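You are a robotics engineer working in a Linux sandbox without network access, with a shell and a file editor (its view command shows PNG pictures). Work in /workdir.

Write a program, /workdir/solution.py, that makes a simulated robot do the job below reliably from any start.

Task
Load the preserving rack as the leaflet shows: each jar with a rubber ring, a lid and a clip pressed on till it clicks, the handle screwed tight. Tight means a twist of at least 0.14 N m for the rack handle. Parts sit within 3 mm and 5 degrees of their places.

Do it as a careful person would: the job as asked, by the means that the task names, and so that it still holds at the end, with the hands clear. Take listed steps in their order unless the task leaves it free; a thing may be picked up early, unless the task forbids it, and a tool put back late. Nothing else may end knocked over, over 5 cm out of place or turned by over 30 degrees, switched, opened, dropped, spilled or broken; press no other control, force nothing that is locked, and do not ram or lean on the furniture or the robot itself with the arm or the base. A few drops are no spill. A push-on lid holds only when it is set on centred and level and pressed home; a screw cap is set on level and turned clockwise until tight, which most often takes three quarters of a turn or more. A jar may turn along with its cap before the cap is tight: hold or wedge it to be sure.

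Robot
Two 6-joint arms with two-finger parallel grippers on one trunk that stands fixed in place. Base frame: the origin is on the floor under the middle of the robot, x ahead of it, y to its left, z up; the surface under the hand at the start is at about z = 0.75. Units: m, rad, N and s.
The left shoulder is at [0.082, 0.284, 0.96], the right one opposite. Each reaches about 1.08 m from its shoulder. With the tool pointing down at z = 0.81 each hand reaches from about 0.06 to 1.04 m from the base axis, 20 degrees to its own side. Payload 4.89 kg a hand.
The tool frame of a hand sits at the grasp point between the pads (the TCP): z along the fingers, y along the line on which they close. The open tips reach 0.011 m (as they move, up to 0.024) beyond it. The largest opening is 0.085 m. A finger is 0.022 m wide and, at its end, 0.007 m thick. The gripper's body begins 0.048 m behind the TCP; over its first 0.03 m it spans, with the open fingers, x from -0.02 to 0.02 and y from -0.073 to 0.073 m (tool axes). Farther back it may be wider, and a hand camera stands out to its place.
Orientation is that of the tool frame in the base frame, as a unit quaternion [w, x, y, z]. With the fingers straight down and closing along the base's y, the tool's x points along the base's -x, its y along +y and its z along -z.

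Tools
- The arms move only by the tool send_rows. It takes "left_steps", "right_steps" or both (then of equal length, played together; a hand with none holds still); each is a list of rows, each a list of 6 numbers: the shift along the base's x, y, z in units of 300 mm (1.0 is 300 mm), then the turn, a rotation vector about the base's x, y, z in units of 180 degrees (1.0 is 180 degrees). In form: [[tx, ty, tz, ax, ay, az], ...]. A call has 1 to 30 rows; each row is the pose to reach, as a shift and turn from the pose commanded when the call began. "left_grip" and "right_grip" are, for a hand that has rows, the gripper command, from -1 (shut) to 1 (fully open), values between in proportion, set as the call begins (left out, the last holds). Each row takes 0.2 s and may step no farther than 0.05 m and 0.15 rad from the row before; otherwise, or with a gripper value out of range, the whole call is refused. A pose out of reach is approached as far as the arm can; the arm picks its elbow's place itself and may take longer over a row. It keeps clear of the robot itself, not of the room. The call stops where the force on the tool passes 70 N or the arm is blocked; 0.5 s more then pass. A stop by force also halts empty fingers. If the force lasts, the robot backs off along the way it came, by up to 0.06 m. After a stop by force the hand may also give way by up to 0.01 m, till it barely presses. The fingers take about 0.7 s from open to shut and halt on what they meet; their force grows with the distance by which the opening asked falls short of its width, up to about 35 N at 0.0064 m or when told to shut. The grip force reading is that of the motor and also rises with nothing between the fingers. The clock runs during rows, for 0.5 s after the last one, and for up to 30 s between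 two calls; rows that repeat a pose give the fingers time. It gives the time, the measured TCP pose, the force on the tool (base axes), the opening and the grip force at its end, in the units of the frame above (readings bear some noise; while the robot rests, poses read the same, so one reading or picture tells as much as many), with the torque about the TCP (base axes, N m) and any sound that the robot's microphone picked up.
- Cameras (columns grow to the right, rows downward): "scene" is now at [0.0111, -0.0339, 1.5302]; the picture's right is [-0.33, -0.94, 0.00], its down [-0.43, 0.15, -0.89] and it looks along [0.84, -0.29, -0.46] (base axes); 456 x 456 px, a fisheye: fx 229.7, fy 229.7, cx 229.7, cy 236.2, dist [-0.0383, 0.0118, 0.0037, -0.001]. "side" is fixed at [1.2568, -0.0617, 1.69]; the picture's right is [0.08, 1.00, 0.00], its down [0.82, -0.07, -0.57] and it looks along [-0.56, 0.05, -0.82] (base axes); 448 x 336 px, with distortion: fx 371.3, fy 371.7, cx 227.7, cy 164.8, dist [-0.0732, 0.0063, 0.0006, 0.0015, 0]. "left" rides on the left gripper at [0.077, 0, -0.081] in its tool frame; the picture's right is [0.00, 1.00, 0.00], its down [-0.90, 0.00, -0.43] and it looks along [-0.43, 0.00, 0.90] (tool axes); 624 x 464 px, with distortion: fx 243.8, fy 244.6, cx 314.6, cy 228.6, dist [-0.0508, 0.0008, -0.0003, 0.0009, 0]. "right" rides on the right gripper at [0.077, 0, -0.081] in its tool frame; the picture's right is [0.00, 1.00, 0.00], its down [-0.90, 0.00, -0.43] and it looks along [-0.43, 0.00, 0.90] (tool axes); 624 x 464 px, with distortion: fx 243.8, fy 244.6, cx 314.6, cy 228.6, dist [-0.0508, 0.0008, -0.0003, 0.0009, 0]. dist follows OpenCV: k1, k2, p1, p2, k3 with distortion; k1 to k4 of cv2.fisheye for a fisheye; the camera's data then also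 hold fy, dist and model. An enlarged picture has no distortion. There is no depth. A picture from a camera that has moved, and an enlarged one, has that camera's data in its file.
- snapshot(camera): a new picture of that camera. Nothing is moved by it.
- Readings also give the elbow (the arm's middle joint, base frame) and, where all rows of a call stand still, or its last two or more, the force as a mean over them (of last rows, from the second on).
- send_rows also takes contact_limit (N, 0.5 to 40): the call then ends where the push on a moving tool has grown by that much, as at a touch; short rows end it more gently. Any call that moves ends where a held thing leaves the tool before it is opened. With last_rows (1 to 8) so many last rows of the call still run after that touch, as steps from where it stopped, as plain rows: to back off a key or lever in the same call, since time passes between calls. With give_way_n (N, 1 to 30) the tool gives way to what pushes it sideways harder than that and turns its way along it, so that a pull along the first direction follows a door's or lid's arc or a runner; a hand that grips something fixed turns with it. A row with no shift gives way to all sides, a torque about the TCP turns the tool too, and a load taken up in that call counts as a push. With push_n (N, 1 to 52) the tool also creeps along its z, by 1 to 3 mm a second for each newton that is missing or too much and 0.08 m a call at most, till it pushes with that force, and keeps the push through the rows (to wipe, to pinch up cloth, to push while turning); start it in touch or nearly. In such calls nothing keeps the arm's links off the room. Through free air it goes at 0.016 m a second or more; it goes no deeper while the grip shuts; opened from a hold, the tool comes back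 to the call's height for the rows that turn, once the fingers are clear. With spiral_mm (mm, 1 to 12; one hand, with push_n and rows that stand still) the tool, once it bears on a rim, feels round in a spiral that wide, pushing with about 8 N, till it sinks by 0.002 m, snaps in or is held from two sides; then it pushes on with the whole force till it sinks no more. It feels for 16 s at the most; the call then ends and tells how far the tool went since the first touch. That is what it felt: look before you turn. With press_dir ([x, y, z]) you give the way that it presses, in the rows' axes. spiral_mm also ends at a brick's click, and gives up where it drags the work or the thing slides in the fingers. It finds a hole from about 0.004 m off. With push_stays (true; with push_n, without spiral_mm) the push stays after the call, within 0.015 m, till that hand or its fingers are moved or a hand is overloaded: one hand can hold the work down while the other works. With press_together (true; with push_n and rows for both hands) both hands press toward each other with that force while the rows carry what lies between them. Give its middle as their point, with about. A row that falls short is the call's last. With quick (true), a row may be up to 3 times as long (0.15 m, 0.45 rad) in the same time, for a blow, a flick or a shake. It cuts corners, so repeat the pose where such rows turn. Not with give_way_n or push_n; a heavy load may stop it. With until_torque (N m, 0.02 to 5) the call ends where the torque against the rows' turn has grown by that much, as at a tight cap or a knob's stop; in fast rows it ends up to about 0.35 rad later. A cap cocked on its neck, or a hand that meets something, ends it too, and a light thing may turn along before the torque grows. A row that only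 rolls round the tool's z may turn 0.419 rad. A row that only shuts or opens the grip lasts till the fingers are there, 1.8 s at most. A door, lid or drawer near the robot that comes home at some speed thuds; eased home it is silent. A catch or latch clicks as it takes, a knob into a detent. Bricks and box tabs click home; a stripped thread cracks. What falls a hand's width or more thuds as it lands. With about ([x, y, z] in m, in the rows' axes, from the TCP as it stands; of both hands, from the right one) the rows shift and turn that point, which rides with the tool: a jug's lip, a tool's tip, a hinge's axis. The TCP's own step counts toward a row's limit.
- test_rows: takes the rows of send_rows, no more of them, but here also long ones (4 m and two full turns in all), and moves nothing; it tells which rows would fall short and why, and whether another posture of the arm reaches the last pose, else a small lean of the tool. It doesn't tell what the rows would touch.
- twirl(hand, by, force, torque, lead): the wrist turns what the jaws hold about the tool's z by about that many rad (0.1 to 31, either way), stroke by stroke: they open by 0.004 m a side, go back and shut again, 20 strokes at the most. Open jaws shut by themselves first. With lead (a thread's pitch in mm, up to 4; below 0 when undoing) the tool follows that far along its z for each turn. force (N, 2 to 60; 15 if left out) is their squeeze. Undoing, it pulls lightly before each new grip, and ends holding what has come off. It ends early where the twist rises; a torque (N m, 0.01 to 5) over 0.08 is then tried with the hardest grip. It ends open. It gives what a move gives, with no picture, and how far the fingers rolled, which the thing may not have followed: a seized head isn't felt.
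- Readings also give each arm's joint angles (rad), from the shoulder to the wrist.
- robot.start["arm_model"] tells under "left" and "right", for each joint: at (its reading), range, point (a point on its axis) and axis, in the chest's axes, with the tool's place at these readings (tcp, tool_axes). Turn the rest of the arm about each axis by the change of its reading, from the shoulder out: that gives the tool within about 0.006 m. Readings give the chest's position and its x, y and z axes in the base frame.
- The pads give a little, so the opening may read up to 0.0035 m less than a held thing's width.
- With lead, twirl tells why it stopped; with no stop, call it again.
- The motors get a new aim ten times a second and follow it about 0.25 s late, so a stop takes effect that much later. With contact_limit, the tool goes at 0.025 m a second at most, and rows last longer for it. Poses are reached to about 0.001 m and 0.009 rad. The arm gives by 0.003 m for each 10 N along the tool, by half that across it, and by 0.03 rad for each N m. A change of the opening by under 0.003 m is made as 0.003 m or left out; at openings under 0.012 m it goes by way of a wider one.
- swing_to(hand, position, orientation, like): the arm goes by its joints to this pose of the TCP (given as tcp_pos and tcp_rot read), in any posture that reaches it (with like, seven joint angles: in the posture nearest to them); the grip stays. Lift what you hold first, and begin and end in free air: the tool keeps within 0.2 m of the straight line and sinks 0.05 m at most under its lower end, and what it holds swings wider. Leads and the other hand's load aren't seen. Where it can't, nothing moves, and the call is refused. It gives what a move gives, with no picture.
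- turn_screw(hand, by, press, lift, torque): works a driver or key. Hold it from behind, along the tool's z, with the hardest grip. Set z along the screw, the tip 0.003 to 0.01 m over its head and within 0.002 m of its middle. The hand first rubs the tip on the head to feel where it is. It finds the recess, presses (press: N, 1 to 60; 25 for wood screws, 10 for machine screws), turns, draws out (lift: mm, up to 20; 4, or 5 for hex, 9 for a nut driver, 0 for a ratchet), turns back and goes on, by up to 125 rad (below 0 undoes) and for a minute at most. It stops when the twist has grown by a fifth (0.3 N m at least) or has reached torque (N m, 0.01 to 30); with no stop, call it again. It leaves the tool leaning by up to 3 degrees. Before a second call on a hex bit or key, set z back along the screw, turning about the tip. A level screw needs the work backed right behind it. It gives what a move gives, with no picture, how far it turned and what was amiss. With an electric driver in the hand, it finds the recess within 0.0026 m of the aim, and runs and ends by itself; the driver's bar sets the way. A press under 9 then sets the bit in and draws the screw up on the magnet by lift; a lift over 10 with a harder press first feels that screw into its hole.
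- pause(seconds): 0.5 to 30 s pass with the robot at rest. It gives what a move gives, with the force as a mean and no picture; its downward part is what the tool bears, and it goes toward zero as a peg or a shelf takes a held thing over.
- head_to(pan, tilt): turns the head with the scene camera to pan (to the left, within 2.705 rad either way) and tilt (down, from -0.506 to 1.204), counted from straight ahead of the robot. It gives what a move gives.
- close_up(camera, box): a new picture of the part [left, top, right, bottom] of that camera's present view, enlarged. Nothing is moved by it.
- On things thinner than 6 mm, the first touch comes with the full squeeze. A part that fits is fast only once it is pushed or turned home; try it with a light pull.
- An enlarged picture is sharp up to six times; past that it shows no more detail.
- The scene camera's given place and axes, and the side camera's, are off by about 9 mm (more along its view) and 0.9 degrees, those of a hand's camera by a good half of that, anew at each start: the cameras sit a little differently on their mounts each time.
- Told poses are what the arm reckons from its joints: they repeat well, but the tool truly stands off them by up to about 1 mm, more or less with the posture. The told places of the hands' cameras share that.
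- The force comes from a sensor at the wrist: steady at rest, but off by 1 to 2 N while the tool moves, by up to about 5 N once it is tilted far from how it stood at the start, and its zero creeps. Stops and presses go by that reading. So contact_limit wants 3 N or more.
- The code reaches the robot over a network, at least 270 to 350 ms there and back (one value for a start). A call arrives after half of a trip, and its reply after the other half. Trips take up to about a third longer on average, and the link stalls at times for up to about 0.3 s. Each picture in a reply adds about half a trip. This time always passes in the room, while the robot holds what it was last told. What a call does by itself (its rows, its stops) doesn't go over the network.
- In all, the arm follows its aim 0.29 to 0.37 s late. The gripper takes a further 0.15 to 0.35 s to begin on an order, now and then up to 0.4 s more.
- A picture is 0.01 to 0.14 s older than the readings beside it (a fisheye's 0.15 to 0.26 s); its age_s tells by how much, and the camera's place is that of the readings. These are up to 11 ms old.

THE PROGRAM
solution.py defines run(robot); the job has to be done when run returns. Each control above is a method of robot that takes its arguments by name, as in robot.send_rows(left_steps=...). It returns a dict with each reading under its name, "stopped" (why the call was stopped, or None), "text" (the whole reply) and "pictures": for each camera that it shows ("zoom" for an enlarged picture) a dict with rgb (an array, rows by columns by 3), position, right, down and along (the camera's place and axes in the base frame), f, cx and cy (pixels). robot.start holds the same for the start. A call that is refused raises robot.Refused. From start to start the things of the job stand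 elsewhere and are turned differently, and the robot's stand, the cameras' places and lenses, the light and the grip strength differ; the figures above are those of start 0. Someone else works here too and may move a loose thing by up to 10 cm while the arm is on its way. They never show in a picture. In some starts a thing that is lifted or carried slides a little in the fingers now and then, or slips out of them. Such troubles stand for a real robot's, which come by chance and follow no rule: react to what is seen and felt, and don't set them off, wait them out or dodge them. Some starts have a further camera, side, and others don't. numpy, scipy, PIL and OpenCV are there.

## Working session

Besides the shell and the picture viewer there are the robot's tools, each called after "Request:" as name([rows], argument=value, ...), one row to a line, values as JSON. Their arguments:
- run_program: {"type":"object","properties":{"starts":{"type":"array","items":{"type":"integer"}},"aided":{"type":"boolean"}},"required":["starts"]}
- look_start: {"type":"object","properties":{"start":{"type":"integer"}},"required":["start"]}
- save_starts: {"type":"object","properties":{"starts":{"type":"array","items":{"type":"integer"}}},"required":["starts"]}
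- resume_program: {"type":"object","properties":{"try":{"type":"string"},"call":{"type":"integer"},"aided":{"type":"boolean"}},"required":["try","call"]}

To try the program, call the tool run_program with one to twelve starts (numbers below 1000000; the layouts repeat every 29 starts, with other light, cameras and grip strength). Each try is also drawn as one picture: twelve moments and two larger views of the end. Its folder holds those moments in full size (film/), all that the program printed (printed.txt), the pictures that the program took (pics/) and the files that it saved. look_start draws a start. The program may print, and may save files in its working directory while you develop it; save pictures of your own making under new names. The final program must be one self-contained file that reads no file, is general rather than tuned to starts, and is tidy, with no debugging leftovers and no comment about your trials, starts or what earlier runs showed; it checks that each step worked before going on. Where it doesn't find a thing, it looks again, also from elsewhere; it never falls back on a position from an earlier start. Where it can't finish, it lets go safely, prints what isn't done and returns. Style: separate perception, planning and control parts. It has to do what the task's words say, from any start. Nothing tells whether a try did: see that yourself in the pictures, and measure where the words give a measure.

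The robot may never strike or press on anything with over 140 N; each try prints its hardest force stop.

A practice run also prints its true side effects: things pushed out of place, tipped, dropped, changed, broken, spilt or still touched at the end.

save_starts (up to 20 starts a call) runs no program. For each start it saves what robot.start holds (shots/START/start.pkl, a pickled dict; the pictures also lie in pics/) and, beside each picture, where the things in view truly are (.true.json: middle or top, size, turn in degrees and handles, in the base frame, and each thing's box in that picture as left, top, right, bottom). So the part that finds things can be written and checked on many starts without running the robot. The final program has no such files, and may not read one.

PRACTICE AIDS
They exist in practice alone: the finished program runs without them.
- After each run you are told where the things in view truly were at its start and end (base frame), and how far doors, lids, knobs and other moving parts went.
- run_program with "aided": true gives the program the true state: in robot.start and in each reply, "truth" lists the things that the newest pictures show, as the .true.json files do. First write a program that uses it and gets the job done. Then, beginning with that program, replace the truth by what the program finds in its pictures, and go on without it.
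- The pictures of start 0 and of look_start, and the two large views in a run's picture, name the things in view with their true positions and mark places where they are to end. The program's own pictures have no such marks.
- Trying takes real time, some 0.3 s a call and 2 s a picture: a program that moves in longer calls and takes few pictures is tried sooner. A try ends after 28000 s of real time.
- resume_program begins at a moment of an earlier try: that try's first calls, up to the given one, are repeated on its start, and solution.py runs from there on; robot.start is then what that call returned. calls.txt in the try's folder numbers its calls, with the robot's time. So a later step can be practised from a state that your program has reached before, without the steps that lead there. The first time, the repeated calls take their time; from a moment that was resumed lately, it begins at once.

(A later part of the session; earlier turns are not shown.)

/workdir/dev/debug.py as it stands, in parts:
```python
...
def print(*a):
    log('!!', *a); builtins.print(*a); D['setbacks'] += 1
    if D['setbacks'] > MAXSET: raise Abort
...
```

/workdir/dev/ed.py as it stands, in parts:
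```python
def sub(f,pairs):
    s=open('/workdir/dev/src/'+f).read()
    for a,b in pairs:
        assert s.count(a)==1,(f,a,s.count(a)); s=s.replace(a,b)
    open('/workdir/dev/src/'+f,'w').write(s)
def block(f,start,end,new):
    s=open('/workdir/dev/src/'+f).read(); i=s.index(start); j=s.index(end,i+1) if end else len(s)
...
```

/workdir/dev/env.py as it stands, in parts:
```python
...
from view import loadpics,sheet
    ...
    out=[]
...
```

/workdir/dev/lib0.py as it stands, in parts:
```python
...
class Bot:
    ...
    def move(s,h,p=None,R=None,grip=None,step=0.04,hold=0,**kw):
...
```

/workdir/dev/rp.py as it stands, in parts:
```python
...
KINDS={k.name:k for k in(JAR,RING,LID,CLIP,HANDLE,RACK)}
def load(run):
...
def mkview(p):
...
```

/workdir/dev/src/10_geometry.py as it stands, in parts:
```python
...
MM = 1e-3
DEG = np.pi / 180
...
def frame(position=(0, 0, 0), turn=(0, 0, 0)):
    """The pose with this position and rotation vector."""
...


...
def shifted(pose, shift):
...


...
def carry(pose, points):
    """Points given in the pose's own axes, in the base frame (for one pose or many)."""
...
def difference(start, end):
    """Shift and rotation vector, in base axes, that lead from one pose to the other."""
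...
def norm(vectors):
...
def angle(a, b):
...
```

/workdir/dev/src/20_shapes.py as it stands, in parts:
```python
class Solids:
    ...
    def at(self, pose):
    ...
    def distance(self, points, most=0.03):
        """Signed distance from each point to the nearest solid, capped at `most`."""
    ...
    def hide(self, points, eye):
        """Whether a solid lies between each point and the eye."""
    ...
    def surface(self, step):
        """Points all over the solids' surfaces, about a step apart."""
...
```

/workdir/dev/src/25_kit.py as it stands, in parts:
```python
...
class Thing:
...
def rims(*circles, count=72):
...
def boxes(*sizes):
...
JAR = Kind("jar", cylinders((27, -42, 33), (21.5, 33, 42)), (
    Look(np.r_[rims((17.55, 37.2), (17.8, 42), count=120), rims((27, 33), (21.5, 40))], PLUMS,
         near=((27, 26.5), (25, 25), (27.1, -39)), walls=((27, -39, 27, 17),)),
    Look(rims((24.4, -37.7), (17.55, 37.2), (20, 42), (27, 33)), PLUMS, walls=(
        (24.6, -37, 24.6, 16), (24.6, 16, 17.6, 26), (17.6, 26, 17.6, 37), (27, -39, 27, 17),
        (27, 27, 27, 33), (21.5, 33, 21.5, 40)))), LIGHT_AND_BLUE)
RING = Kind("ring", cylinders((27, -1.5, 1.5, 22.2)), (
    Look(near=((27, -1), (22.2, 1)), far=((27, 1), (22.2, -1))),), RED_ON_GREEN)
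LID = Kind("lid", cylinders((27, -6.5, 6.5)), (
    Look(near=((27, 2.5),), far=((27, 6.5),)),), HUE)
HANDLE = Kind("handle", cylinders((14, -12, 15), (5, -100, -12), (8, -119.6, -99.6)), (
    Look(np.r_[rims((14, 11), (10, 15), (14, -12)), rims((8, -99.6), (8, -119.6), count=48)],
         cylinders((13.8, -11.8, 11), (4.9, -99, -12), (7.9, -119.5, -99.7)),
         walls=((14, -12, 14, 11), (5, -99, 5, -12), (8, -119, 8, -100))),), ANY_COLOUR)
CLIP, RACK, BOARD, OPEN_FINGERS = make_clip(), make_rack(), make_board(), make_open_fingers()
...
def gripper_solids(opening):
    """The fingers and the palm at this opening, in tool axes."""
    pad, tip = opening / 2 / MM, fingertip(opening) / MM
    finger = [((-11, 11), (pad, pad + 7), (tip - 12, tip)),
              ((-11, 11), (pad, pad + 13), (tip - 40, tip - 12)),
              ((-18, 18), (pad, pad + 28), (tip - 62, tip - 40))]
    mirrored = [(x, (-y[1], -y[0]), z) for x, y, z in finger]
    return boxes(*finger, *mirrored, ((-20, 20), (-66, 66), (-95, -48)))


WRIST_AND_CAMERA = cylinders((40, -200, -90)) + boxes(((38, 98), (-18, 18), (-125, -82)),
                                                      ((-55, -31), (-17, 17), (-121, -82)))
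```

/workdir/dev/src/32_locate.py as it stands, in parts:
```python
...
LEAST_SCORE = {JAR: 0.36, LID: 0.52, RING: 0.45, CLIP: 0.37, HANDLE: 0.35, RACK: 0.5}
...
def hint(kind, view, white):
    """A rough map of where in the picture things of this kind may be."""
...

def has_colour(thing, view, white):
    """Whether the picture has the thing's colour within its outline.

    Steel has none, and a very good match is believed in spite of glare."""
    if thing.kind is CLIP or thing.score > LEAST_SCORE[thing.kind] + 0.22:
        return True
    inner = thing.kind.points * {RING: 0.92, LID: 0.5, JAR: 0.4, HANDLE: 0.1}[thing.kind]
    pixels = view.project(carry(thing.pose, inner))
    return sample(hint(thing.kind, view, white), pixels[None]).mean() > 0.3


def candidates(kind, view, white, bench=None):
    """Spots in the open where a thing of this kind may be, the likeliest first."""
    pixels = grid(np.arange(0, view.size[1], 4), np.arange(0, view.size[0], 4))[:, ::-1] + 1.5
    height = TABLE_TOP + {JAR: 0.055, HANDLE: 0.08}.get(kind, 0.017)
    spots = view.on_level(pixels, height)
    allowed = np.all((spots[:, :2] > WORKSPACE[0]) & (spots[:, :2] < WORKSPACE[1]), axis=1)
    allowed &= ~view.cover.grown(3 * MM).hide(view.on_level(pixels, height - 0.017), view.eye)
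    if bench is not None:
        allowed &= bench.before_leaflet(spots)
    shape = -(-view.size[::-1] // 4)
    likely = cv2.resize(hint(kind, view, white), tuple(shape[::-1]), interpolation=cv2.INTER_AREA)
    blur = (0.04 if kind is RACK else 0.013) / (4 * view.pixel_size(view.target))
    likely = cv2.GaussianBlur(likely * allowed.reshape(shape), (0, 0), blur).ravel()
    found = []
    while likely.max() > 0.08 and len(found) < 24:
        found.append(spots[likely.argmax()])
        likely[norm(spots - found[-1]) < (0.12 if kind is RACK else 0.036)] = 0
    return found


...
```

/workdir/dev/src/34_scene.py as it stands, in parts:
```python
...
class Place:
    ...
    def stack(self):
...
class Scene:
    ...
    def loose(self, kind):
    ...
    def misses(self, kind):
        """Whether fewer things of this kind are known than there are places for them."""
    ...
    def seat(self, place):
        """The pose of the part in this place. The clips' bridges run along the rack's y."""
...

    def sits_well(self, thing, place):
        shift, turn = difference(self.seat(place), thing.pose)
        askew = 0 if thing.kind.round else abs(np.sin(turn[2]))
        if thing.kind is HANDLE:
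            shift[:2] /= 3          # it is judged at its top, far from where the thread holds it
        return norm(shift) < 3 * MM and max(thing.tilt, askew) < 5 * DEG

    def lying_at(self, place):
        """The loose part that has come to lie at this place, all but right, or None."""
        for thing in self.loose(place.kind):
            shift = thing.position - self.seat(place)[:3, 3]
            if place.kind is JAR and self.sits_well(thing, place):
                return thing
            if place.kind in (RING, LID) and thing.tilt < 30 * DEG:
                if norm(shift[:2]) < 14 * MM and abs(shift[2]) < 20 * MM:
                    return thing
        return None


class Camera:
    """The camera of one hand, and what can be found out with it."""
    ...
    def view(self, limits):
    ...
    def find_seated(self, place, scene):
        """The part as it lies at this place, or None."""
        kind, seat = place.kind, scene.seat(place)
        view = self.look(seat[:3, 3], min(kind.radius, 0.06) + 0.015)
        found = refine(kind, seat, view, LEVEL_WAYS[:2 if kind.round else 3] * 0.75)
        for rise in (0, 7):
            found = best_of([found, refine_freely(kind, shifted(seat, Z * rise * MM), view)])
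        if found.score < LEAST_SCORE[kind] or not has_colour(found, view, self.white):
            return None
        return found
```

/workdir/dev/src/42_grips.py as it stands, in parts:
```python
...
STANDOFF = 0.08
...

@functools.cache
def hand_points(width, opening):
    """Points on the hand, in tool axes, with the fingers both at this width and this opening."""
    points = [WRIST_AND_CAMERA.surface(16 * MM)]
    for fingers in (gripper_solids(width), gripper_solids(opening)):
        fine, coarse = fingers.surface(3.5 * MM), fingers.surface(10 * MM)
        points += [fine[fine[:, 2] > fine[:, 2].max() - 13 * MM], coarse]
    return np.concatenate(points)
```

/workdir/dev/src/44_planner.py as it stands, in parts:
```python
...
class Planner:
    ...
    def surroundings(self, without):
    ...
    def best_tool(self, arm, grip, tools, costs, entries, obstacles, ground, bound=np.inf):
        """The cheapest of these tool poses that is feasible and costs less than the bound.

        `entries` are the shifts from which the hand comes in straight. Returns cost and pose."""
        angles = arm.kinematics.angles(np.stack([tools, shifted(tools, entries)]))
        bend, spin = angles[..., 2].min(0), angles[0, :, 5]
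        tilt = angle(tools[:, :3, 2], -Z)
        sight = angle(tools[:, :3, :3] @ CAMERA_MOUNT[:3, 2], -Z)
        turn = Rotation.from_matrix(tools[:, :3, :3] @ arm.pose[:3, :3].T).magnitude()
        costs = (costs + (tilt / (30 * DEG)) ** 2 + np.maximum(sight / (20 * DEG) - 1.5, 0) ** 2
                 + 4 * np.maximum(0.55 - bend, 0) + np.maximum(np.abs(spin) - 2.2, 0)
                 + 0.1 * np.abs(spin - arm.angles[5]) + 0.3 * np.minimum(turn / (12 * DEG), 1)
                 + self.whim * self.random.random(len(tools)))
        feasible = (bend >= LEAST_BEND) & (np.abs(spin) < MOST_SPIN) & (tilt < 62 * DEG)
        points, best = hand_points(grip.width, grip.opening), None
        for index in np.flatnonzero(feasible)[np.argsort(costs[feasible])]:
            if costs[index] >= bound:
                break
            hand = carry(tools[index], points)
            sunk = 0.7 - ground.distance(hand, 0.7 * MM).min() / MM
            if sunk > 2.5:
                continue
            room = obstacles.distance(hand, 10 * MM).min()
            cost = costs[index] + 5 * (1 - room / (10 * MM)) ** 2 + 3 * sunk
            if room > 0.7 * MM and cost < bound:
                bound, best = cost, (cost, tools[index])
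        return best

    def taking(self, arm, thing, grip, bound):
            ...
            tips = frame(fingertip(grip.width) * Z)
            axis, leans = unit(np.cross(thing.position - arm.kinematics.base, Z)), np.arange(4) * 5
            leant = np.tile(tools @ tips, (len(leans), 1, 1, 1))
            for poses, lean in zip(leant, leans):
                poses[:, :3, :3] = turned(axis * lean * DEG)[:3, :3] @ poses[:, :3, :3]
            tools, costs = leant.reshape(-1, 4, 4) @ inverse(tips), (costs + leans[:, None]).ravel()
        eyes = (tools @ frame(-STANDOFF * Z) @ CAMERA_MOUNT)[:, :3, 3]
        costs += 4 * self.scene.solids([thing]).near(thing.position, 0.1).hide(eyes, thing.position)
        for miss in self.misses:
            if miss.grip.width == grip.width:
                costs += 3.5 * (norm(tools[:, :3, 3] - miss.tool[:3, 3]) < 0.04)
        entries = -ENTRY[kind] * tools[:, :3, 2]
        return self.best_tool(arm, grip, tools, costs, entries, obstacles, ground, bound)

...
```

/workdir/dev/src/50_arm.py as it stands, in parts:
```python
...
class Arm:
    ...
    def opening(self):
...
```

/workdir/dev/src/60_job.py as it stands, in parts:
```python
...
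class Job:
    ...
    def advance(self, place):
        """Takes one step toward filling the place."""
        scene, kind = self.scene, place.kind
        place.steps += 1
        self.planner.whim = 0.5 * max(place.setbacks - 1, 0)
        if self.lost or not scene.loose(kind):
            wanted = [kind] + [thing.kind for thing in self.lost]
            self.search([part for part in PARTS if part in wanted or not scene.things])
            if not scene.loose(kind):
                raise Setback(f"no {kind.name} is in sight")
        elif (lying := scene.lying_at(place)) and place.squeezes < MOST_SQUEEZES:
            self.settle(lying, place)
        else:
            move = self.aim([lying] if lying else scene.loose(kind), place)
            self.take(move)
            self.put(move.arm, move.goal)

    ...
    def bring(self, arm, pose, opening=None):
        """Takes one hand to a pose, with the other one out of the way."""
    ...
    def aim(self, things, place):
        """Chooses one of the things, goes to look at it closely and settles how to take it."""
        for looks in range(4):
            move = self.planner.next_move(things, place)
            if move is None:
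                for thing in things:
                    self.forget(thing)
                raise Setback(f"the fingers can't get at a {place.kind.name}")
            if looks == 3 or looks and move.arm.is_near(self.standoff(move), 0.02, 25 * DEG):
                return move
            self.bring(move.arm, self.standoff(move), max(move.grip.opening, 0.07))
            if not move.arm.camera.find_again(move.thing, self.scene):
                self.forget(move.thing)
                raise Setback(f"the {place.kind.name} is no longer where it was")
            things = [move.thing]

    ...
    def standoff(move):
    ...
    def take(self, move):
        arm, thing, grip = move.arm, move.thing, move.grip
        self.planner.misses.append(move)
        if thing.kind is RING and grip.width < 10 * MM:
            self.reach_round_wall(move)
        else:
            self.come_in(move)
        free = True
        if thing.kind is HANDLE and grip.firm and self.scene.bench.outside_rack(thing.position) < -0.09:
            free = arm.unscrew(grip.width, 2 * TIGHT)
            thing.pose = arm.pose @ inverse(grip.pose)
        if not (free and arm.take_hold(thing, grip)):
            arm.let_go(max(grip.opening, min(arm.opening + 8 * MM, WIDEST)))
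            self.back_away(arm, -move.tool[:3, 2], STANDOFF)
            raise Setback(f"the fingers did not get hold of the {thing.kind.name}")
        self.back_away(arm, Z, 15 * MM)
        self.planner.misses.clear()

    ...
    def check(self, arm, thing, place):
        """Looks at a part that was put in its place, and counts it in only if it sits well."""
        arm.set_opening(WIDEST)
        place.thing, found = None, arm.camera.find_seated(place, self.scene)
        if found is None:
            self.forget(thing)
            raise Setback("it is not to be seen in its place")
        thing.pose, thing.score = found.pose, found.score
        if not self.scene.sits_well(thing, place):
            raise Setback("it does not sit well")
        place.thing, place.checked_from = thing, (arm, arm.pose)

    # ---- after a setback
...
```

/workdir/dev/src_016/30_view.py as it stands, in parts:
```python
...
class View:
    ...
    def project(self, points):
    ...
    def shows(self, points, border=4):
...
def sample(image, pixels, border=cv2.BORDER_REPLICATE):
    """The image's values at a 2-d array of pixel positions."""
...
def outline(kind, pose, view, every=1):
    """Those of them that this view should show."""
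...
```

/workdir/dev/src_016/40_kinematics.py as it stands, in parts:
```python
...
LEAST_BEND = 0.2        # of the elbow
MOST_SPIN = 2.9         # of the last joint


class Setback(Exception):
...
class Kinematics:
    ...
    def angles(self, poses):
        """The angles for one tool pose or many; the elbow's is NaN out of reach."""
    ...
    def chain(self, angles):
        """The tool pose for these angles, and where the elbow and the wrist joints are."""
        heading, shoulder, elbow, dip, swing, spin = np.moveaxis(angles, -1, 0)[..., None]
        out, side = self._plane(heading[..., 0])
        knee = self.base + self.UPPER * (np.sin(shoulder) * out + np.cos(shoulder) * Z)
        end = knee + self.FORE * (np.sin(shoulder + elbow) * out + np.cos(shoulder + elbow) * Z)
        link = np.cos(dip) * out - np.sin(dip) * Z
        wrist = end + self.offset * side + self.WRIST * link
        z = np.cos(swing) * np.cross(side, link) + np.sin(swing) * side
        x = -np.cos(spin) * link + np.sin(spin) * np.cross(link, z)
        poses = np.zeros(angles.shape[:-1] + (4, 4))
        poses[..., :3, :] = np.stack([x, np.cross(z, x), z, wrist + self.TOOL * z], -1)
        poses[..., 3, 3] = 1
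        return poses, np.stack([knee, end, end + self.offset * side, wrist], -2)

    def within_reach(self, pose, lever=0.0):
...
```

View /workdir/dev/a.png

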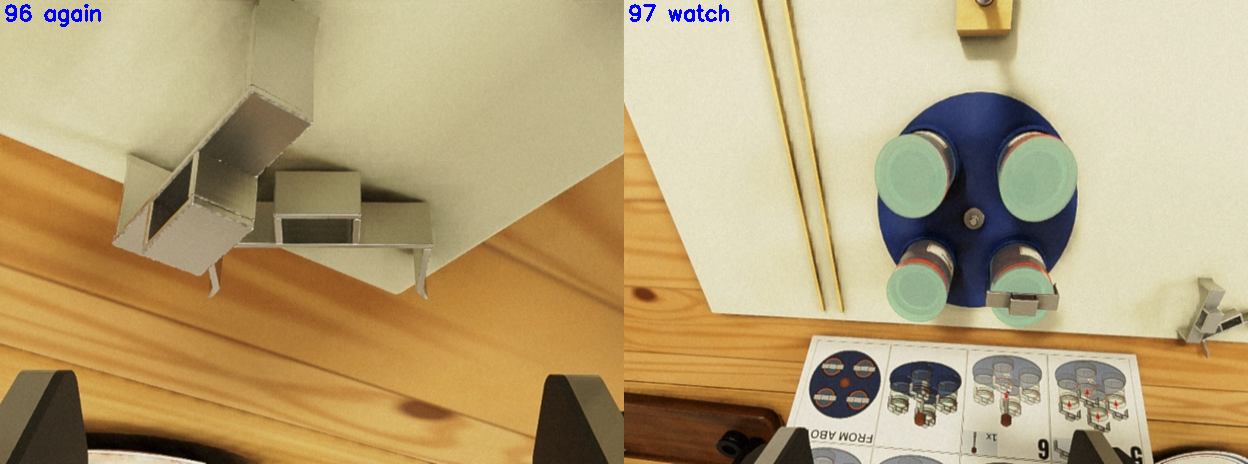

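```bash
cd /workdir/dev; export OMP_NUM_THREADS=1; cat > t6.py <<'EOF'
exec(open('/workdir/dev/rp.py').read())
import os
def stats(th,v,white):
    px=v.project(carry(th.pose,JAR.points*.4)); c=sample(v.log,px[None])[0]-white; r,g,b=c.T
    return np.median(r-g),np.median(b-g),np.median(g),sample(hint(JAR,v,white),px[None]).mean(),np.mean((r+b-2*g)>.15)
for run in sorted(os.listdir('../runs')):
    if run[:3] not in('016','022','028') or not os.path.exists(f'../runs/{run}/pics.pkl'): continue
    P=load(run); out=[]
    for p in P:
        if p['tag'] not in('again','survey') or tuple(p['limits'])==Camera.OVERVIEW_BOX or not p['truth'] or p['i']>45: continue
        v=mkview(p)
        for t in p['truth']:
            if t['name']!='plum jar': continue
            c=np.array(t['centre'])
            if not v.shows(c[None],60).all() or v.cover.hide(c[None],v.eye).any(): continue
            out.append(stats(Thing(JAR,frame(c)),v,p['white'])+(t['tilt'],))
    o=np.array(out)
    if len(o): print(run,len(o),'r-g',o[:,0].min().round(2),np.median(o[:,0]).round(2),'b-g',o[:,1].min().round(2),np.median(o[:,1]).round(2),'g',o[:,2].max().round(2),'hint',np.sort(o[:,3])[:2],'mag',np.sort(o[:,4])[:3],'sum',np.sort(o[:,0]+o[:,1])[:3])
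P={p['i']:p for p in load('028_start84')}
for i,j in((9,25),(49,50),(104,105)):
    T=[Thing(KINDS[t[0]],t[1],t[2]) for t in P[j]['things'] if t[0]=='jar' and (angle(t[1][:3,2],Z)>.1)]
    print(np.array(stats(T[0],mkview(P[i]),P[i]['white'])))
EOF
python3 t6.py
```

```text
016_start29 11 r-g 0.26 0.85 b-g -0.1 0.14 g -0.74 hint [0.71 0.83] mag [0.57 0.57 0.58] sum [0.17 0.19 0.19]
016_start30 15 r-g 0.13 0.28 b-g -0.07 0.0 g -0.72 hint [0.57 0.9 ] mag [0.17 0.41 0.57] sum [0.06 0.14 0.16]
016_start31 13 r-g 0.13 0.28 b-g -0.05 0.05 g -0.65 hint [0.88 0.9 ] mag [0.35 0.37 0.53] sum [0.1  0.11 0.19]
016_start35 11 r-g 0.21 0.67 b-g -0.08 0.12 g -0.91 hint [0.91 0.92] mag [0.4  0.54 0.54] sum [0.13 0.16 0.17]
016_start36 14 r-g 0.1 0.3 b-g -0.02 0.05 g -0.79 hint [0.95 0.96] mag [0.16 0.17 0.41] sum [0.09 0.1  0.12]
016_start37 12 r-g -0.02 0.27 b-g -0.1 0.03 g -0.11 hint [0.32 0.76] mag [0.19 0.25 0.44] sum [0.04 0.06 0.13]
016_start38 13 r-g -0.01 0.21 b-g -0.12 0.02 g -0.01 hint [0.02 0.07] mag [0.   0.01 0.01] sum [0.01 0.02 0.02]
016_start39 15 r-g 0.1 0.22 b-g -0.1 -0.02 g -0.27 hint [0.14 0.16] mag [0.09 0.11 0.28] sum [0.07 0.08 0.09]
016_start40 12 r-g 0.22 0.26 b-g -0.11 -0.01 g -0.52 hint [0.33 0.67] mag [0.42 0.45 0.49] sum [0.12 0.13 0.15]
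016_start41 10 r-g 0.19 0.26 b-g -0.06 0.0 g -0.74 hint [0.89 0.96] mag [0.46 0.52 0.55] sum [0.13 0.18 0.19]
016_start42 14 r-g 0.21 0.33 b-g -0.05 0.01 g -0.71 hint [0.75 0.77] mag [0.54 0.54 0.54] sum [0.16 0.18 0.21]
016_start43 9 r-g 0.14 0.34 b-g -0.04 0.04 g -0.79 hint [0.83 0.95] mag [0.48 0.48 0.52] sum [0.14 0.14 0.25]
022_start30 14 r-g 0.07 0.19 b-g -0.07 -0.02 g -0.7 hint [0.56 0.87] mag [0.02 0.09 0.15] sum [0.02 0.05 0.05]
022_start31 15 r-g 0.13 0.27 b-g -0.05 0.04 g -0.73 hint [0.84 0.89] mag [0.35 0.36 0.42] sum [0.09 0.1  0.17]
022_start35 14 r-g 0.21 0.47 b-g -0.08 0.08 g -0.75 hint [0.89 0.91] mag [0.4  0.52 0.53] sum [0.13 0.16 0.16]
022_start39 15 r-g 0.1 0.2 b-g -0.14 -0.04 g -0.27 hint [0.14 0.15] mag [0.1  0.11 0.22] sum [0.04 0.07 0.08]
022_start42 14 r-g 0.07 0.23 b-g -0.12 -0.05 g -0.69 hint [0.59 0.76] mag [0.   0.   0.22] sum [-0.03 -0.    0.1 ]
022_start43 12 r-g 0.15 0.46 b-g -0.06 0.07 g -0.78 hint [0.82 0.84] mag [0.48 0.49 0.5 ] sum [0.14 0.15 0.19]
028_start58 13 r-g 0.26 0.84 b-g -0.05 0.2 g -0.79 hint [0.94 0.97] mag [0.59 0.63 0.67] sum [0.2  0.22 0.24]
028_start61 12 r-g 0.16 0.23 b-g -0.15 -0.12 g -0.62 hint [0.45 0.47] mag [0.07 0.07 0.2 ] sum [0.01 0.01 0.05]
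028_start62 14 r-g 0.12 0.27 b-g -0.07 -0.01 g -0.6 hint [0.82 0.84] mag [0.13 0.17 0.31] sum [0.07 0.07 0.09]
028_start63 14 r-g 0.11 0.32 b-g -0.1 0.0 g -0.89 hint [0.88 0.92] mag [0.04 0.34 0.63] sum [0.02 0.12 0.25]
028_start65 13 r-g 0.12 0.45 b-g -0.1 -0.01 g -0.6 hint [0.69 0.81] mag [0.14 0.15 0.52] sum [0.03 0.06 0.16]
028_start66 8 r-g -0.01 0.47 b-g -0.1 0.06 g -0.0 hint [0.05 0.06] mag [0.02 0.02 0.09] sum [0.04 0.04 0.04]
028_start67 14 r-g 0.0 0.38 b-g -0.03 0.06 g -0.09 hint [0.28 0.29] mag [0.05 0.11 0.15] sum [0.03 0.04 0.04]
028_start69 11 r-g 0.11 0.25 b-g -0.19 -0.08 g -0.65 hint [0.41 0.62] mag [0.02 0.07 0.26] sum [-0.02  0.01  0.08]
028_start73 15 r-g 0.05 0.19 b-g -0.05 0.01 g -0.76 hint [0.91 0.95] mag [0.01 0.36 0.36] sum [0.   0.1  0.11]
028_start79 10 r-g 0.16 0.29 b-g -0.06 -0.03 g -0.81 hint [0.95 0.98] mag [0.35 0.39 0.44] sum [0.11 0.12 0.13]
028_start81 14 r-g 0.11 0.22 b-g -0.11 -0.06 g -0.76 hint [0.75 0.77] mag [0.09 0.13 0.25] sum [0.   0.02 0.09]
028_start84 15 r-g 0.08 0.55 b-g -0.03 0.17 g -0.95 hint [0.93 0.94] mag [0.23 0.23 0.43] sum [0.08 0.08 0.14]
[ 0.15 -0.2  -0.77  0.41  0.  ]
[ 0.16 -0.3  -0.57  0.01  0.  ]
[ 0.16 -0.26 -0.59  0.03  0.  ]
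```

```bash
cd /workdir/dev; export OMP_NUM_THREADS=1; cat > e_tmp.py <<'EOF'
from ed import *
block('42_grips.py','@functools.cache\ndef hand_points',None,'''@functools.cache
def hand_points(width, opening):
    """Points on the hand, in tool axes, with the fingers both at this width and this opening.

    They take in the room through which its back passes on the way in and out."""
    points = [(WRIST_AND_CAMERA + PALM).at(frame(-back * Z)).surface(14 * MM)
              for back in (0, STANDOFF / 2, STANDOFF)]
    for fingers in (gripper_solids(width), gripper_solids(opening)):
        fine, coarse = fingers.surface(3.5 * MM), fingers.surface(10 * MM)
        points += [fine[fine[:, 2] > fine[:, 2].max() - 13 * MM], coarse]
    return np.concatenate(points)
''')
sub('25_kit.py',[('''    return boxes(*finger, *mirrored, ((-20, 20), (-66, 66), (-95, -48)))


''','''    return boxes(*finger, *mirrored) + PALM


PALM = boxes(((-20, 20), (-66, 66), (-95, -48)))
''')])
sub('40_kinematics.py',[('''MOST_SPIN = 2.9         # of the last joint
''','''MOST_SPIN = 2.9         # of the last joint
LINK_RADIUS = 0.055
'''),
('''        """The tool pose for these angles, and where the elbow and the wrist joints are."""''','''        """The tool pose for these angles, and points along the arm from the elbow on."""'''),
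('''        return poses, np.stack([knee, end, end + self.offset * side, wrist], -2)
''','''        joints = np.stack([knee, end, end + self.offset * side, wrist], -2)
        shares = np.linspace(0, 1, 7)[:, None, None]
        links = joints[..., None, 1:, :] - shares * np.diff(joints, axis=-2)[..., None, :, :]
        return poses, links.reshape(angles.shape[:-1] + (-1, 3))
''')])
sub('44_planner.py',[('''            room = obstacles.distance(hand, 10 * MM).min()
''','''            links = arm.kinematics.chain(angles[0, index])[1]
            room = min(obstacles.distance(hand, 10 * MM).min(),
                       (obstacles + ground).distance(links, 2 * LINK_RADIUS).min() - LINK_RADIUS)
'''),
('''        for miss in self.misses:
            if miss.grip.width == grip.width:
                costs += 3.5 * (norm(tools[:, :3, 3] - miss.tool[:3, 3]) < 0.04)
''','''        for miss in self.misses:
            turns = Rotation.from_matrix(tools[:, :3, :3] @ miss.tool[:3, :3].T).magnitude()
            costs += ((norm(tools[:, :3, 3] - miss.tool[:3, 3]) < 0.04)
                      * (2 * (miss.grip.width == grip.width) + 4 * np.maximum(1 - turns, 0)))
''')])
block('32_locate.py','def has_colour','def candidates','''def has_colour(thing, view, white):
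    """Whether the picture has the thing's colour within its outline.

    Steel has none, and a very good match is believed in spite of glare. But a ring's rims
    are much like a jar's mouth, which must therefore not be red."""
    def share(kind, points):
        return sample(hint(kind, view, white), view.project(carry(thing.pose, points))[None]).mean()

    kind = thing.kind
    if kind is JAR and share(RING, rims((19.6, 41))[:, :3]) > 0.4:
        return False
    if kind is CLIP or thing.score > LEAST_SCORE[kind] + 0.22:
        return True
    return share(kind, kind.points * {RING: 0.92, LID: 0.5, JAR: 0.4, HANDLE: 0.1}[kind]) > 0.3


''')
sub('60_job.py',[('''        if self.lost or not scene.loose(kind):
''','''        if self.lost or not scene.loose(kind) or scene.misses(kind) and place.steps == 1:
'''),
('''            self.bring(move.arm, self.standoff(move), max(move.grip.opening, 0.07))
''','''            self.planner.misses.append(move)
            self.bring(move.arm, self.standoff(move), max(move.grip.opening, 0.07))
            self.planner.misses.pop()
'''),
('''        place.thing, place.checked_from = thing, (arm, arm.pose)
''','''        thing.pose = shifted(self.scene.seat(place), self.scene.off_seat(thing, place) * (1, 1, 0))
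        place.thing, place.checked_from = thing, (arm, arm.pose)
''')])
sub('34_scene.py',[('''    def sits_well(self, thing, place):
        shift, turn = difference(self.seat(place), thing.pose)
        askew = 0 if thing.kind.round else abs(np.sin(turn[2]))
        if thing.kind is HANDLE:
            shift[:2] /= 3          # it is judged at its top, far from where the thread holds it
        return norm(shift) < 3 * MM and max(thing.tilt, askew) < 5 * DEG
''','''    def off_seat(self, thing, place):
        return thing.position - self.seat(place)[:3, 3]

    def sits_well(self, thing, place):
        """Whether a round part is in its place."""
        shift = self.off_seat(thing, place)
        if thing.kind is HANDLE:
            shift[:2] /= 3          # it is judged at its top, far from where the thread holds it
        return norm(shift) < 3 * MM and thing.tilt < 5 * DEG
'''),("            shift = thing.position - self.seat(place)[:3, 3]\n            if place.kind is JAR","            shift = self.off_seat(thing, place)\n            if place.kind is JAR"),
("LEVEL_WAYS[:2 if kind.round else 3] * 0.75)","LEVEL_WAYS[:2] * 0.75)"),('''        """The part as it lies at this place, or None."""''','''        """The round part as it lies at this place, or None."""''')])
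EOF
python3 e_tmp.py; grep -n "sits_well\|find_seated" src/*.py; python3 t3.py; cat simplan.py; cat >> t6.py <<'EOF'
EOF
cat > t7.py <<'EOF'
exec(open('/workdir/dev/rp.py').read())
import os
def red(th,v,w): return sample(hint(RING,v,w),v.project(carry(th.pose,rims((19.6,41))[:,:3]))[None]).mean()
out=[]
for run in sorted(os.listdir('../runs')):
    if run[:3] not in('022','028'): continue
    P=load(run)
    for p,q in zip(P,P[1:]):
        if p['tag']=='again' and p['things'][p['subject']][0]=='jar' and len(q['things'])==len(p['things']):
            t=q['things'][p['subject']]; out.append((round(red(Thing(JAR,t[1]),mkview(p),p['white']),2),run,p['i']))
print(len(out),sorted(out)[-6:])
P={p['i']:p for p in load('028_start84')}
for i,j in((9,25),(49,50),(104,105)):
    T=[Thing(KINDS[t[0]],t[1],t[2]) for t in P[j]['things'] if t[0]=='jar' and (angle(t[1][:3,2],Z)>.1)]
    print(red(T[0],mkview(P[i]),P[i]['white']))
EOF
python3 t7.py
```

```text
src/34_scene.py:102:    def sits_well(self, thing, place):
src/34_scene.py:113:            if place.kind is JAR and self.sits_well(thing, place):
src/34_scene.py:213:                thing = self.find_seated(place, scene)
src/34_scene.py:288:    def find_seated(self, place, scene):
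src/60_job.py:299:        if self.scene.sits_well(thing, place):
src/60_job.py:310:        place.thing, found = None, arm.camera.find_seated(place, self.scene)
src/60_job.py:315:        if not self.scene.sits_well(thing, place):
right 12 (825.7,195.6,790.0) t30 z[ 0.5   0.05 -0.87] x[-0.86 -0.08 -0.5 ] 11.210608660769683
 standoff (785.8,191.9,859.3) t30 z[ 0.5   0.05 -0.87] x[-0.86 -0.08 -0.5 ]
   0.0 0.027478382145339212 [ 0.02  0.01 -0.02] [0.8  0.2  0.79] 0.001500000000032073
   0.02 0.033647065198020416 [0.01 0.01 0.01] [0.81 0.21 0.79] 0.0188205080757035
   0.04 0.034214639370570836 [0.01 0.01 0.02] [0.81 0.2  0.8 ] 0.036141016151374925
   0.06 0.04274263590728878 [0.01 0.01 0.02] [0.8  0.2  0.82] 0.05346152422704646
   0.08 0.05729942671045044 [0.01 0.01 0.02] [0.79 0.2  0.83] 0.07078203230271789
  joints [[ 0.67  0.02  1.02]
 [ 0.59  0.13  1.02]
 [ 0.67  0.18  1.07]
 [ 0.62 -0.02  1.05]
 [ 0.61  0.11  1.02]
 [ 0.65  0.17  1.06]
 [ 0.57 -0.05  1.07]
 [ 0.62  0.09  1.02]
 [ 0.64  0.16  1.05]
 [ 0.52 -0.09  1.09]
 [ 0.63  0.07  1.02]
 [ 0.63  0.15  1.05]
 [ 0.47 -0.12  1.11]
 [ 0.64  0.06  1.02]
 [ 0.62  0.15  1.04]
 [ 0.42 -0.16  1.13]
 [ 0.66  0.04  1.02]
 [ 0.6   0.14  1.03]
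 [ 0.37 -0.2   1.15]
 [ 0.67  0.02  1.02]
 [ 0.59  0.13  1.02]] [ 0.62  1.11  0.78 -0.46 -0.26  0.47]
left 25 (910.9,195.6,782.6) t0 z[ 0. -0. -1.] x[-0.99 -0.12 -0.  ] 17.470262424689484
 standoff (910.9,195.6,862.6) t0 z[ 0. -0. -1.] x[-0.99 -0.12 -0.  ]
   0.0 0.1 [ 0.04  0.   -0.2 ] [0.87 0.19 0.98] 0.0015000000000190833
   0.02 0.1 [ 0.04  0.   -0.2 ] [0.87 0.19 1.  ] 0.021499999999999117
   0.04 0.1 [ 0.04  0.   -0.2 ] [0.87 0.19 1.02] 0.04149999999997904
   0.06 0.1 [ 0.04  0.   -0.2 ] [0.87 0.19 1.04] 0.061499999999959074
   0.08 0.1 [ 0.04  0.   -0.2 ] [0.87 0.19 1.06] 0.08149999999993911
  joints [[0.83 0.34 1.1 ]
 [0.81 0.21 1.1 ]
 [0.91 0.2  1.1 ]
 [0.76 0.35 1.11]
 [0.81 0.23 1.1 ]
 [0.89 0.2  1.1 ]
 [0.7  0.35 1.12]
 [0.82 0.25 1.1 ]
 [0.88 0.2  1.1 ]
 [0.63 0.36 1.13]
 [0.82 0.27 1.1 ]
 [0.86 0.2  1.1 ]
 [0.57 0.37 1.13]
 [0.82 0.29 1.1 ]
 [0.84 0.2  1.1 ]
 [0.5  0.37 1.14]
 [0.82 0.32 1.1 ]
 [0.83 0.2  1.1 ]
 [0.44 0.38 1.15]
 [0.83 0.34 1.1 ]
 [0.81 0.21 1.1 ]] [-0.11  1.11  0.58 -0.   -0.   -0.23]
"the job on true layouts with a fake robot: tests planning only"
exec(open('/workdir/dev/env.py').read())
import traceback
def true_scene(s,sc):
    T=layout(s); r0=np.array(min(t['centre'] for t in T if 'rubber' in t['name']))
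    rack=np.array([r0[0]+.155,r0[1]+.17,.767]); sc.rack=Thing(RACK,frame(rack),1); b=sc.bench=Bench(sc.rack)
    sc.things.append(Thing(HANDLE,frame((r0[0],rack[1],.882)),1)); b.add_stand(sc.things[-1])
    for t in T:
        k=dict(plum=JAR,rubber=RING,glass=LID,spring=CLIP)[t['name'].split()[0]]; c=np.array(t['centre']); tilt=t['tilt']*DEG
        pose=frame(c,Z*t['yaw']*DEG)
        if k is LID and tilt>DEG:
            e=1e-3; g=np.array([b.inside_board(c+e*a)-b.inside_board(c) for a in(X,Y,0*Z)]); pose=frame(c,unit(np.cross(g,Z))*tilt)
        elif k is CLIP and t['tilt']>3:
            pose=pose@turned(X*90*DEG)
            if abs(t['tilt']-90)>3:
                c2=[pose@turned(a*d*DEG) for a in(X,Z) for d in range(-30,31,2)]; pose=min(c2,key=lambda p:abs(b.ground.distance(carry(p,k.points)).min()))
        elif k is JAR and t['tilt']>45: pose=pose@turned(X*90*DEG)
        sc.things.append(Thing(k,pose,.7))
        if k is RING: b.add_stand(sc.things[-1])
LOG=[]
class Fake:
    class Refused(Exception): pass
    def __init__(s,n): s.start=pickle.load(open(f'/workdir/shots/{n}/start.pkl','rb')); s.r=dict(s.start); s.t=0; s.n=0
    def send_rows(s,**k):
        h='left' if 'left_steps' in k else 'right'; rows=np.array(k[h+'_steps']); assert len(rows)<=30
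        P=frame(s.r[h+'_tcp_pos'],Rotation.from_quat(np.roll(s.r[h+'_tcp_rot'],-1)).as_rotvec()); Q=[P]+[nudged(P,r[:3]*.3,r[3:]*np.pi) for r in rows]
        for a,b in zip(Q,Q[1:]):
            d,w=difference(a,b); assert norm(d)<.05 and norm(w)<.15,(d,w)
        an=s.job.arms[h].kinematics.angles(np.array(Q)); assert an[:,2].min()>.1 and np.abs(an[:,5]).max()<3.05,an
        s.r=dict(s.r); s.r[h+'_tcp_pos']=Q[-1][:3,3]; s.r[h+'_tcp_rot']=np.roll(Rotation.from_matrix(Q[-1][:3,:3]).as_quat(),1); s.r['text']='heard: snap'
        if h+'_grip' in k: s.r[h+'_gripper_width']=max((k[h+'_grip']+1)/2*.085,s.w if k[h+'_grip']==-1 else 0)
        s.t+=.85+sum(max(.2,norm(difference(a,b)[0])/.025*('contact_limit' in k)) for a,b in zip(Q,Q[1:]));LOG.append((h,Q,'contact_limit' in k,s.job.arms[h].thing,s.job.arms[h].grip)); s.n+=1; return s.r
    def twirl(s,**k): return dict(s.r,text='torque asked for',stopped='')
def survey(s,sc,*z):
    if sc.rack is None: true_scene(N,sc); s.robot.all=list(sc.things)
    sc.things=list(s.robot.all)
Camera.calibrate=lambda s:True; Camera.survey=survey; Camera.find_again=Camera.find_held=Camera.find_landmark=lambda *a:True
Camera.find_seated=lambda s,p,sc:Thing(p.kind,sc.seat(p),.8)
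_take=Job.take
def take(s,m):
    m.arm.robot.w=m.grip.width; OUT.append(f"{m.thing.kind.name[0].upper()}{m.arm.side[0]}{GRIPS[m.thing.kind].index(m.grip)}t{angle(m.tool[:3,2],-Z)/DEG:.0f}"); _take(s,m)
Job.take=take
_lu=Job.line_up
def lu(s,arm,goal):
    r=_lu(s,arm,goal); OUT[-1]+=f">{'' if goal.place else 'A' if angle((r@inverse(arm.grip.pose))[:3,2],Z)<.2 else 'LAY'}{angle(r[:3,2],-Z)/DEG:.0f}"; return r
Job.line_up=lu
_fw=Job.feel_way
Job.feel_way=lambda s,arm,tool,away,slack,beyond:_fw(s,arm,tool,away,slack,0)
if __name__=='__main__':
  for N in map(int,sys.argv[1:]):
    f=Fake(N); f.job=Job(f); OUT=[]; t0=time.process_time()
    try: f.job.do(); f.job.finish()
    except Exception: traceback.print_exc(limit=-4)
    print(N,' '.join(OUT),f'T{f.t:.0f} n{f.n} cpu{time.process_time()-t0:.0f}',flush=True)
83 [(np.float32(0.0), '028_start81', 41), (np.float32(0.0), '028_start81', 43), (np.float32(0.0), '028_start84', 25), (np.float32(0.0), '028_start84', 28), (np.float32(0.0), '028_start84', 32), (np.float32(0.0), '028_start84', 36)]
1.0
1.0
1.0
```

```bash
cd /workdir/dev; export OMP_NUM_THREADS=1; python3 - <<'EOF'
s=open('simplan.py').read()
s=s.replace("        s.r=dict(s.r); s.r[h+'_tcp_pos']=Q","""        if s.job.scene.bench:
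            A=s.job.arms[h]; ob=s.job.planner.surroundings([A.thing])+s.job.scene.bench.ground; s.link=min(getattr(s,'link',1),ob.distance(A.kinematics.chain(an)[1],.2).min()-.055)
            s.back=min(getattr(s,'back',1),ob.distance(carry(np.array(Q),(WRIST_AND_CAMERA+PALM).surface(.012)),.05).min())
        s.r=dict(s.r); s.r[h+'_tcp_pos']=Q""").replace("f'T{f.t:.0f} n","f'link{f.link*1e3:.0f} back{f.back*1e3:.0f} T{f.t:.0f} n")
open('simplan.py','w').write(s)
EOF
(python3 simplan.py $(seq 0 14) > /tmp/s1.txt 2>&1 &) ; timeout 570 python3 simplan.py $(seq 15 28) > /tmp/s2.txt 2>&1; sleep 5; cat /tmp/s1.txt /tmp/s2.txt | grep -v "rack is loaded" | sed 's/ R[lr][^ ]*//g' | cut -c1-330
```

```text
0 Jl3t8>8 Jr0t0>0 Jl1t0>0 Jl3t8>8 Ll3t7>7 Lr0t0>0 Lr0t0>0 Lr1t20>0 Cl12t30>A60 Cl3t8>8 Cl12t30>A60 Cr3t8>8 Cl12t33>A60 Cl0t0>0 Cl12t30>A60 Cl0t0>0 Hr0t0>0 link66 back8 T948 n314 cpu15
1 Jr2t8>8 Jr2t8>8 Jl3t8>8 Jl10t33>A60 Jr1t0>0 Lr3t7>7 Lr3t7>7 Lr3t7>7 Lr3t7>7 Cr12t30>A60 Cr3t8>8 Cl12t30>A60 Cr0t0>0 Cl25t0>LAY0 Cl12t30>A60 Cl0t0>0 Cl18t20>LAY20 Cl12t30>A60 Cl3t8>8 Hr0t0>0 link61 back12 T988 n336 cpu17
2 Jr1t0>0 Jr0t0>0 Jl0t0>0 Jl4t16>16 Lr1t0>0 Lr1t0>0 Lr1t0>0 Lr0t0>0 Cr9t36>26 Cr12t30>A60 Cr0t0>0 Cl12t30>A60 Cr0t0>0 Cl17t20>LAY0 Cl12t30>A60 Cr1t0>0 Hr0t0>0 link45 back8 T908 n312 cpu12
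3 Jr2t8>8 Jr2t8>8 Jl0t0>0 Jl3t8>8 Lr3t7>7 Lr3t7>7 Lr3t7>7 Lr3t10>7 Cr12t30>A60 Cr3t8>8 Cl12t30>A60 Cr1t0>0 Cl12t30>A60 Cl1t0>0 Cl24t0>LAY0 Cl12t30>A60 Cl3t8>8 Hr0t0>0 link25 back7 T929 n317 cpu16
4 Jr4t16>16 Jr6t24>24 Jl5t16>16 Jl10t30>A60 Jr1t0>0 Lr5t10>14 Lr3t7>7 Lr3t7>7 Lr5t14>14 Cl8t26>26 Cl12t30>A60 Cr3t8>8 Cl12t30>A60 Cr0t0>0 Cl25t0>LAY0 Cl12t30>A60 Cr1t0>0 Hr1t0>0 link65 back8 T920 n319 cpu12
5 Jl5t16>16 Jr3t8>8 Jl1t0>0 Jl5t16>16 Lr7t3>21 Lr5t14>14 Lr3t7>7 Lr3t18>7 Cl6t20>20 Cl12t30>A60 Cr5t14>14 Cl12t30>A60 Cl0t0>0 Cl21t45>A45 Cr1t0>0 Hr0t0>2 link58 back13 T847 n293 cpu11
6 Jr1t0>0 Jr1t0>0 Jr2t8>8 Jr6t24>24 Lr1t0>0 Lr1t0>0 Lr1t0>0 Lr0t0>0 Cr12t30>A60 Cr0t0>0 Cl12t30>A60 Cr0t0>0 Cl12t37>A60 Cr1t0>0 Cl22t37>A60 Cr0t0>0 Hr0t0>0 link45 back8 T883 n303 cpu14
7 Jr0t0>0 Jr0t0>0 Jr6t24>24 Jl10t30>A60 Jr1t0>0 Lr1t0>0 Lr1t0>0 Lr1t0>0 Lr3t19>7 Cr12t30>A60 Cr1t0>0 Cl12t30>A60 Cr1t0>0 Cl12t30>A60 Cr0t0>0 Cl12t30>A60 Cr1t0>0 Hr0t0>0 link70 back8 T920 n319 cpu14
8 Jr1t0>0 Jr1t0>0 Jl3t8>8 Jr10t30>A60 Jr1t0>0 Lr1t0>0 Lr1t0>0 Lr1t0>0 Lr1t0>0 Cr12t30>A60 Cr3t8>8 Cr12t30>A60 Cr1t0>0 Cr12t30>A60 Cr1t0>0 Cl31t20>LAY20 Cl12t30>A60 Cr1t0>0 Hr0t0>0 link15 back12 T886 n333 cpu15
9 Jr1t0>0 Jr1t0>0 Jr6t24>24 Jr9t47>A45 Jr1t0>0 Lr1t0>0 Lr1t0>0 Lr0t18>0 Lr3t18>7 Cl12t30>A60 Cr0t0>0 Cl12t30>A60 Cr0t0>0 Cl12t30>A60 Cr1t0>0 Cr12t30>A60 Cr0t0>0 Hr0t0>0 link55 back8 T911 n319 cpu14
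10 Jr2t8>8 Jr2t8>8 Jl0t0>0 Jl3t8>8 Lr3t7>7 Lr3t7>7 Lr3t7>7 Lr3t13>7 Cr12t30>A60 Cr3t8>8 Cr12t30>A60 Cr0t0>0 Cl12t30>A60 Cl0t0>0 Cl18t20>LAY20 Cl12t30>A60 Cl3t8>8 Hr0t0>0 link25 back12 T906 n315 cpu12
11 Jr4t16>16 Jr4t16>16 Jl3t8>8 Jl5t16>16 Lr5t7>14 Lr3t7>7 Lr3t7>7 Lr3t14>7 Cl12t30>A60 Cr5t14>14 Cr18t2>LAY20 Cr12t30>A60 Cr3t8>8 Cl17t0>LAY0 Cl12t30>A60 Cl3t8>8 Cl31t20>LAY20 Cl12t30>A60 Cr0t0>0 Hr0t0>0 link63 back12 T1001 n346 cpu15
12 Jr2t8>8 Jr2t8>8 Jl0t0>0 Jl3t8>8 Lr3t7>7 Lr3t7>7 Lr3t13>7 Lr7t2>21 Cr12t30>A60 Cr3t8>8 Cl22t30>A60 Cr1t0>0 Cl12t30>A60 Cl0t0>0 Cl18t20>LAY20 Cl12t30>A60 Cl3t8>8 Hr0t0>0 link13 back13 T909 n311 cpu14
13 Jr2t8>8 Jr2t8>8 Jl0t0>0 Jl3t8>8 Lr3t7>7 Lr3t7>7 Lr3t7>7 Lr3t17>7 Cr12t30>A60 Cr3t8>8 Cl22t30>A60 Cr1t0>0 Cl22t30>A60 Cl0t0>0 Cl16t0>LAY0 Cl12t30>A60 Cl3t8>8 Hr0t0>0 link25 back6 T905 n307 cpu14
15 Jr4t16>16 Jr3t8>8 Jl3t8>8 Jl5t16>16 Lr5t14>14 Lr3t7>7 Lr3t7>7 Lr3t7>7 Cl12t30>A60 Cr5t14>14 Cr12t30>A60 Cr3t8>8 Cl12t30>A60 Cl3t8>8 Cl17t0>LAY0 Cl12t30>A60 Cr1t0>0 Hr0t0>0 link41 back8 T967 n319 cpu16
16 Jr1t0>0 Jr1t0>0 Jr1t0>0 Jr4t16>16 Lr1t0>0 Lr1t0>0 Lr0t0>0 Lr3t18>7 Cr12t30>A60 Cr1t0>0 Cr22t30>A60 Cr1t0>0 Cl12t30>A60 Cr0t0>0 Cl12t30>A60 Cr1t0>0 Hr0t0>0 link16 back8 T848 n297 cpu14
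17 Jr1t0>0 Jr1t0>0 Jl0t0>0 Jl4t16>16 Lr1t0>0 Lr0t0>0 Lr0t0>0 Lr0t21>0 Cl6t20>20 Cl12t30>A60 Cr1t0>0 Cl22t30>A60 Cr0t0>0 Cl17t0>LAY0 Cl12t30>A60 Cr1t0>0 Hr1t0>0 link60 back8 T906 n315 cpu14
18 Jr1t0>0 Jr1t0>0 Jr1t0>0 Jr6t24>24 Lr1t0>0 Lr1t0>0 Lr1t0>0 Lr1t20>0 Cr12t30>A60 Cr0t0>0 Cr22t30>A60 Cr1t0>0 Cl22t30>A60 Cr1t0>0 Cr12t42>A60 Cr0t0>0 Hr0t0>0 link14 back6 T849 n297 cpu13
19 Jr4t16>16 Jr4t16>16 Jl3t8>8 Jl6t24>24 Lr5t6>14 Lr3t7>7 Lr3t7>7 Lr3t7>7 Cl12t30>A60 Cr5t14>14 Cr12t30>A60 Cr3t8>8 Cl22t30>A60 Cr0t0>0 Cl16t0>LAY0 Cl12t30>A60 Cr1t0>0 Hr0t0>0 link50 back12 T947 n329 cpu14
20 Jr2t8>8 Jr2t8>8 Jr4t16>16 Jr6t24>24 Lr3t7>7 Lr3t12>7 Lr3t16>7 Lr3t18>7 Cr12t32>A60 Cr3t8>8 Cr12t30>A60 Cr3t8>8 Cl11t45>A45 Cr1t0>0 Cl32t20>LAY20 Cl12t30>A60 Cr1t0>0 Hr0t0>0 link9 back13 T905 n309 cpu12
21 Jr4t16>16 Jr3t8>8 Jl3t8>8 Jl5t16>16 Lr5t14>14 Lr3t7>7 Lr3t7>7 Lr10t17>A40 Lr0t0>0 Cl12t30>A60 Cr5t14>14 Cl22t30>A60 Cr3t8>8 Cr22t30>A60 Cr1t0>0 Cl25t0>LAY0 Cl12t30>A60 Cr1t0>0 Hr0t0>0 link57 back11 T1004 n345 cpu16
22 Jr1t0>0 Jr1t0>0 Jr1t0>0 Jr4t16>16 Lr1t0>0 Lr1t0>0 Lr1t0>0 Lr1t0>0 Cl12t30>A60 Cr0t0>0 Cl12t30>A60 Cr0t0>0 Cl16t0>LAY0 Cl12t30>A60 Cr0t0>0 Cl18t20>LAY20 Cl12t30>A60 Cr0t0>0 Hr0t0>0 link55 back8 T922 n321 cpu14
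23 Jl3t8>8 Jl5t16>16 Jl3t8>8 Jl10t30>A60 Jl1t0>0 Lr4t0>14 Lr4t14>14 Lr3t15>7 Lr3t12>7 Cl3t8>8 Cl12t14>A60 Cr3t8>8 Cl12t30>A60 Cl0t0>0 Cl12t30>A60 Cl0t0>0 Hr0t0>0 link27 back8 T897 n312 cpu13
24 Jr4t16>16 Jr2t8>8 Jr2t8>8 Jl6t24>24 Lr5t5>14 Lr3t7>7 Lr3t7>7 Lr3t16>7 Cl12t30>A60 Cr5t14>14 Cr17t0>LAY0 Cr12t30>A60 Cr3t8>8 Cl17t0>LAY0 Cl12t30>A60 Cr1t0>0 Cl38t30>LAY50 Cl12t30>A60 Cr1t0>0 Hr1t0>0 link74 back14 T1023 n357 cpu16
25 Jr1t0>0 Jr1t0>0 Jr1t0>0 Jr4t16>16 Lr1t0>0 Lr1t0>0 Lr1t0>0 Lr0t0>0 Cr12t30>A60 Cr0t0>0 Cl12t30>A60 Cr1t0>0 Cr26t25>LAY25 Cr12t30>A60 Cr1t0>0 Cl19t20>LAY20 Cl12t30>A60 Cr1t0>0 Hr0t0>0 link12 back8 T935 n327 cpu14
26 Jl3t8>8 Jr0t0>0 Jl1t0>0 Jl3t8>8 Lr3t7>7 Lr3t7>7 Lr3t7>7 Lr3t7>7 Cl3t8>8 Cl12t30>A60 Cr3t8>8 Cl12t30>A60 Cl0t0>0 Cl21t45>A45 Cl0t0>0 Hr0t0>0 link76 back4 T823 n293 cpu13
27 Jr1t0>0 Jr1t0>0 Jl0t0>0 Jl4t16>16 Lr1t0>0 Lr1t0>0 Lr2t8>7 Lr2t19>7 Cl12t30>A60 Cr0t0>0 Cr12t44>A60 Cr0t0>0 Cl17t0>LAY0 Cl12t30>A60 Cl3t8>8 Cl30t2>LAY20 Cl12t30>A60 Cr0t0>0 Hr1t0>0 link31 back8 T950 n331 cpu16
28 Jl3t8>8 Jr0t0>0 Jl1t0>0 Jl3t8>8 Ll3t7>7 Lr0t0>0 Lr0t0>0 Lr0t19>0 Cl12t30>A60 Cl3t8>8 Cl12t30>A60 Cr3t8>8 Cl12t30>A60 Cl1t0>0 Cl12t30>A60 Cl0t0>0 Hr0t0>0 link83 back8 T949 n316 cpu14
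```

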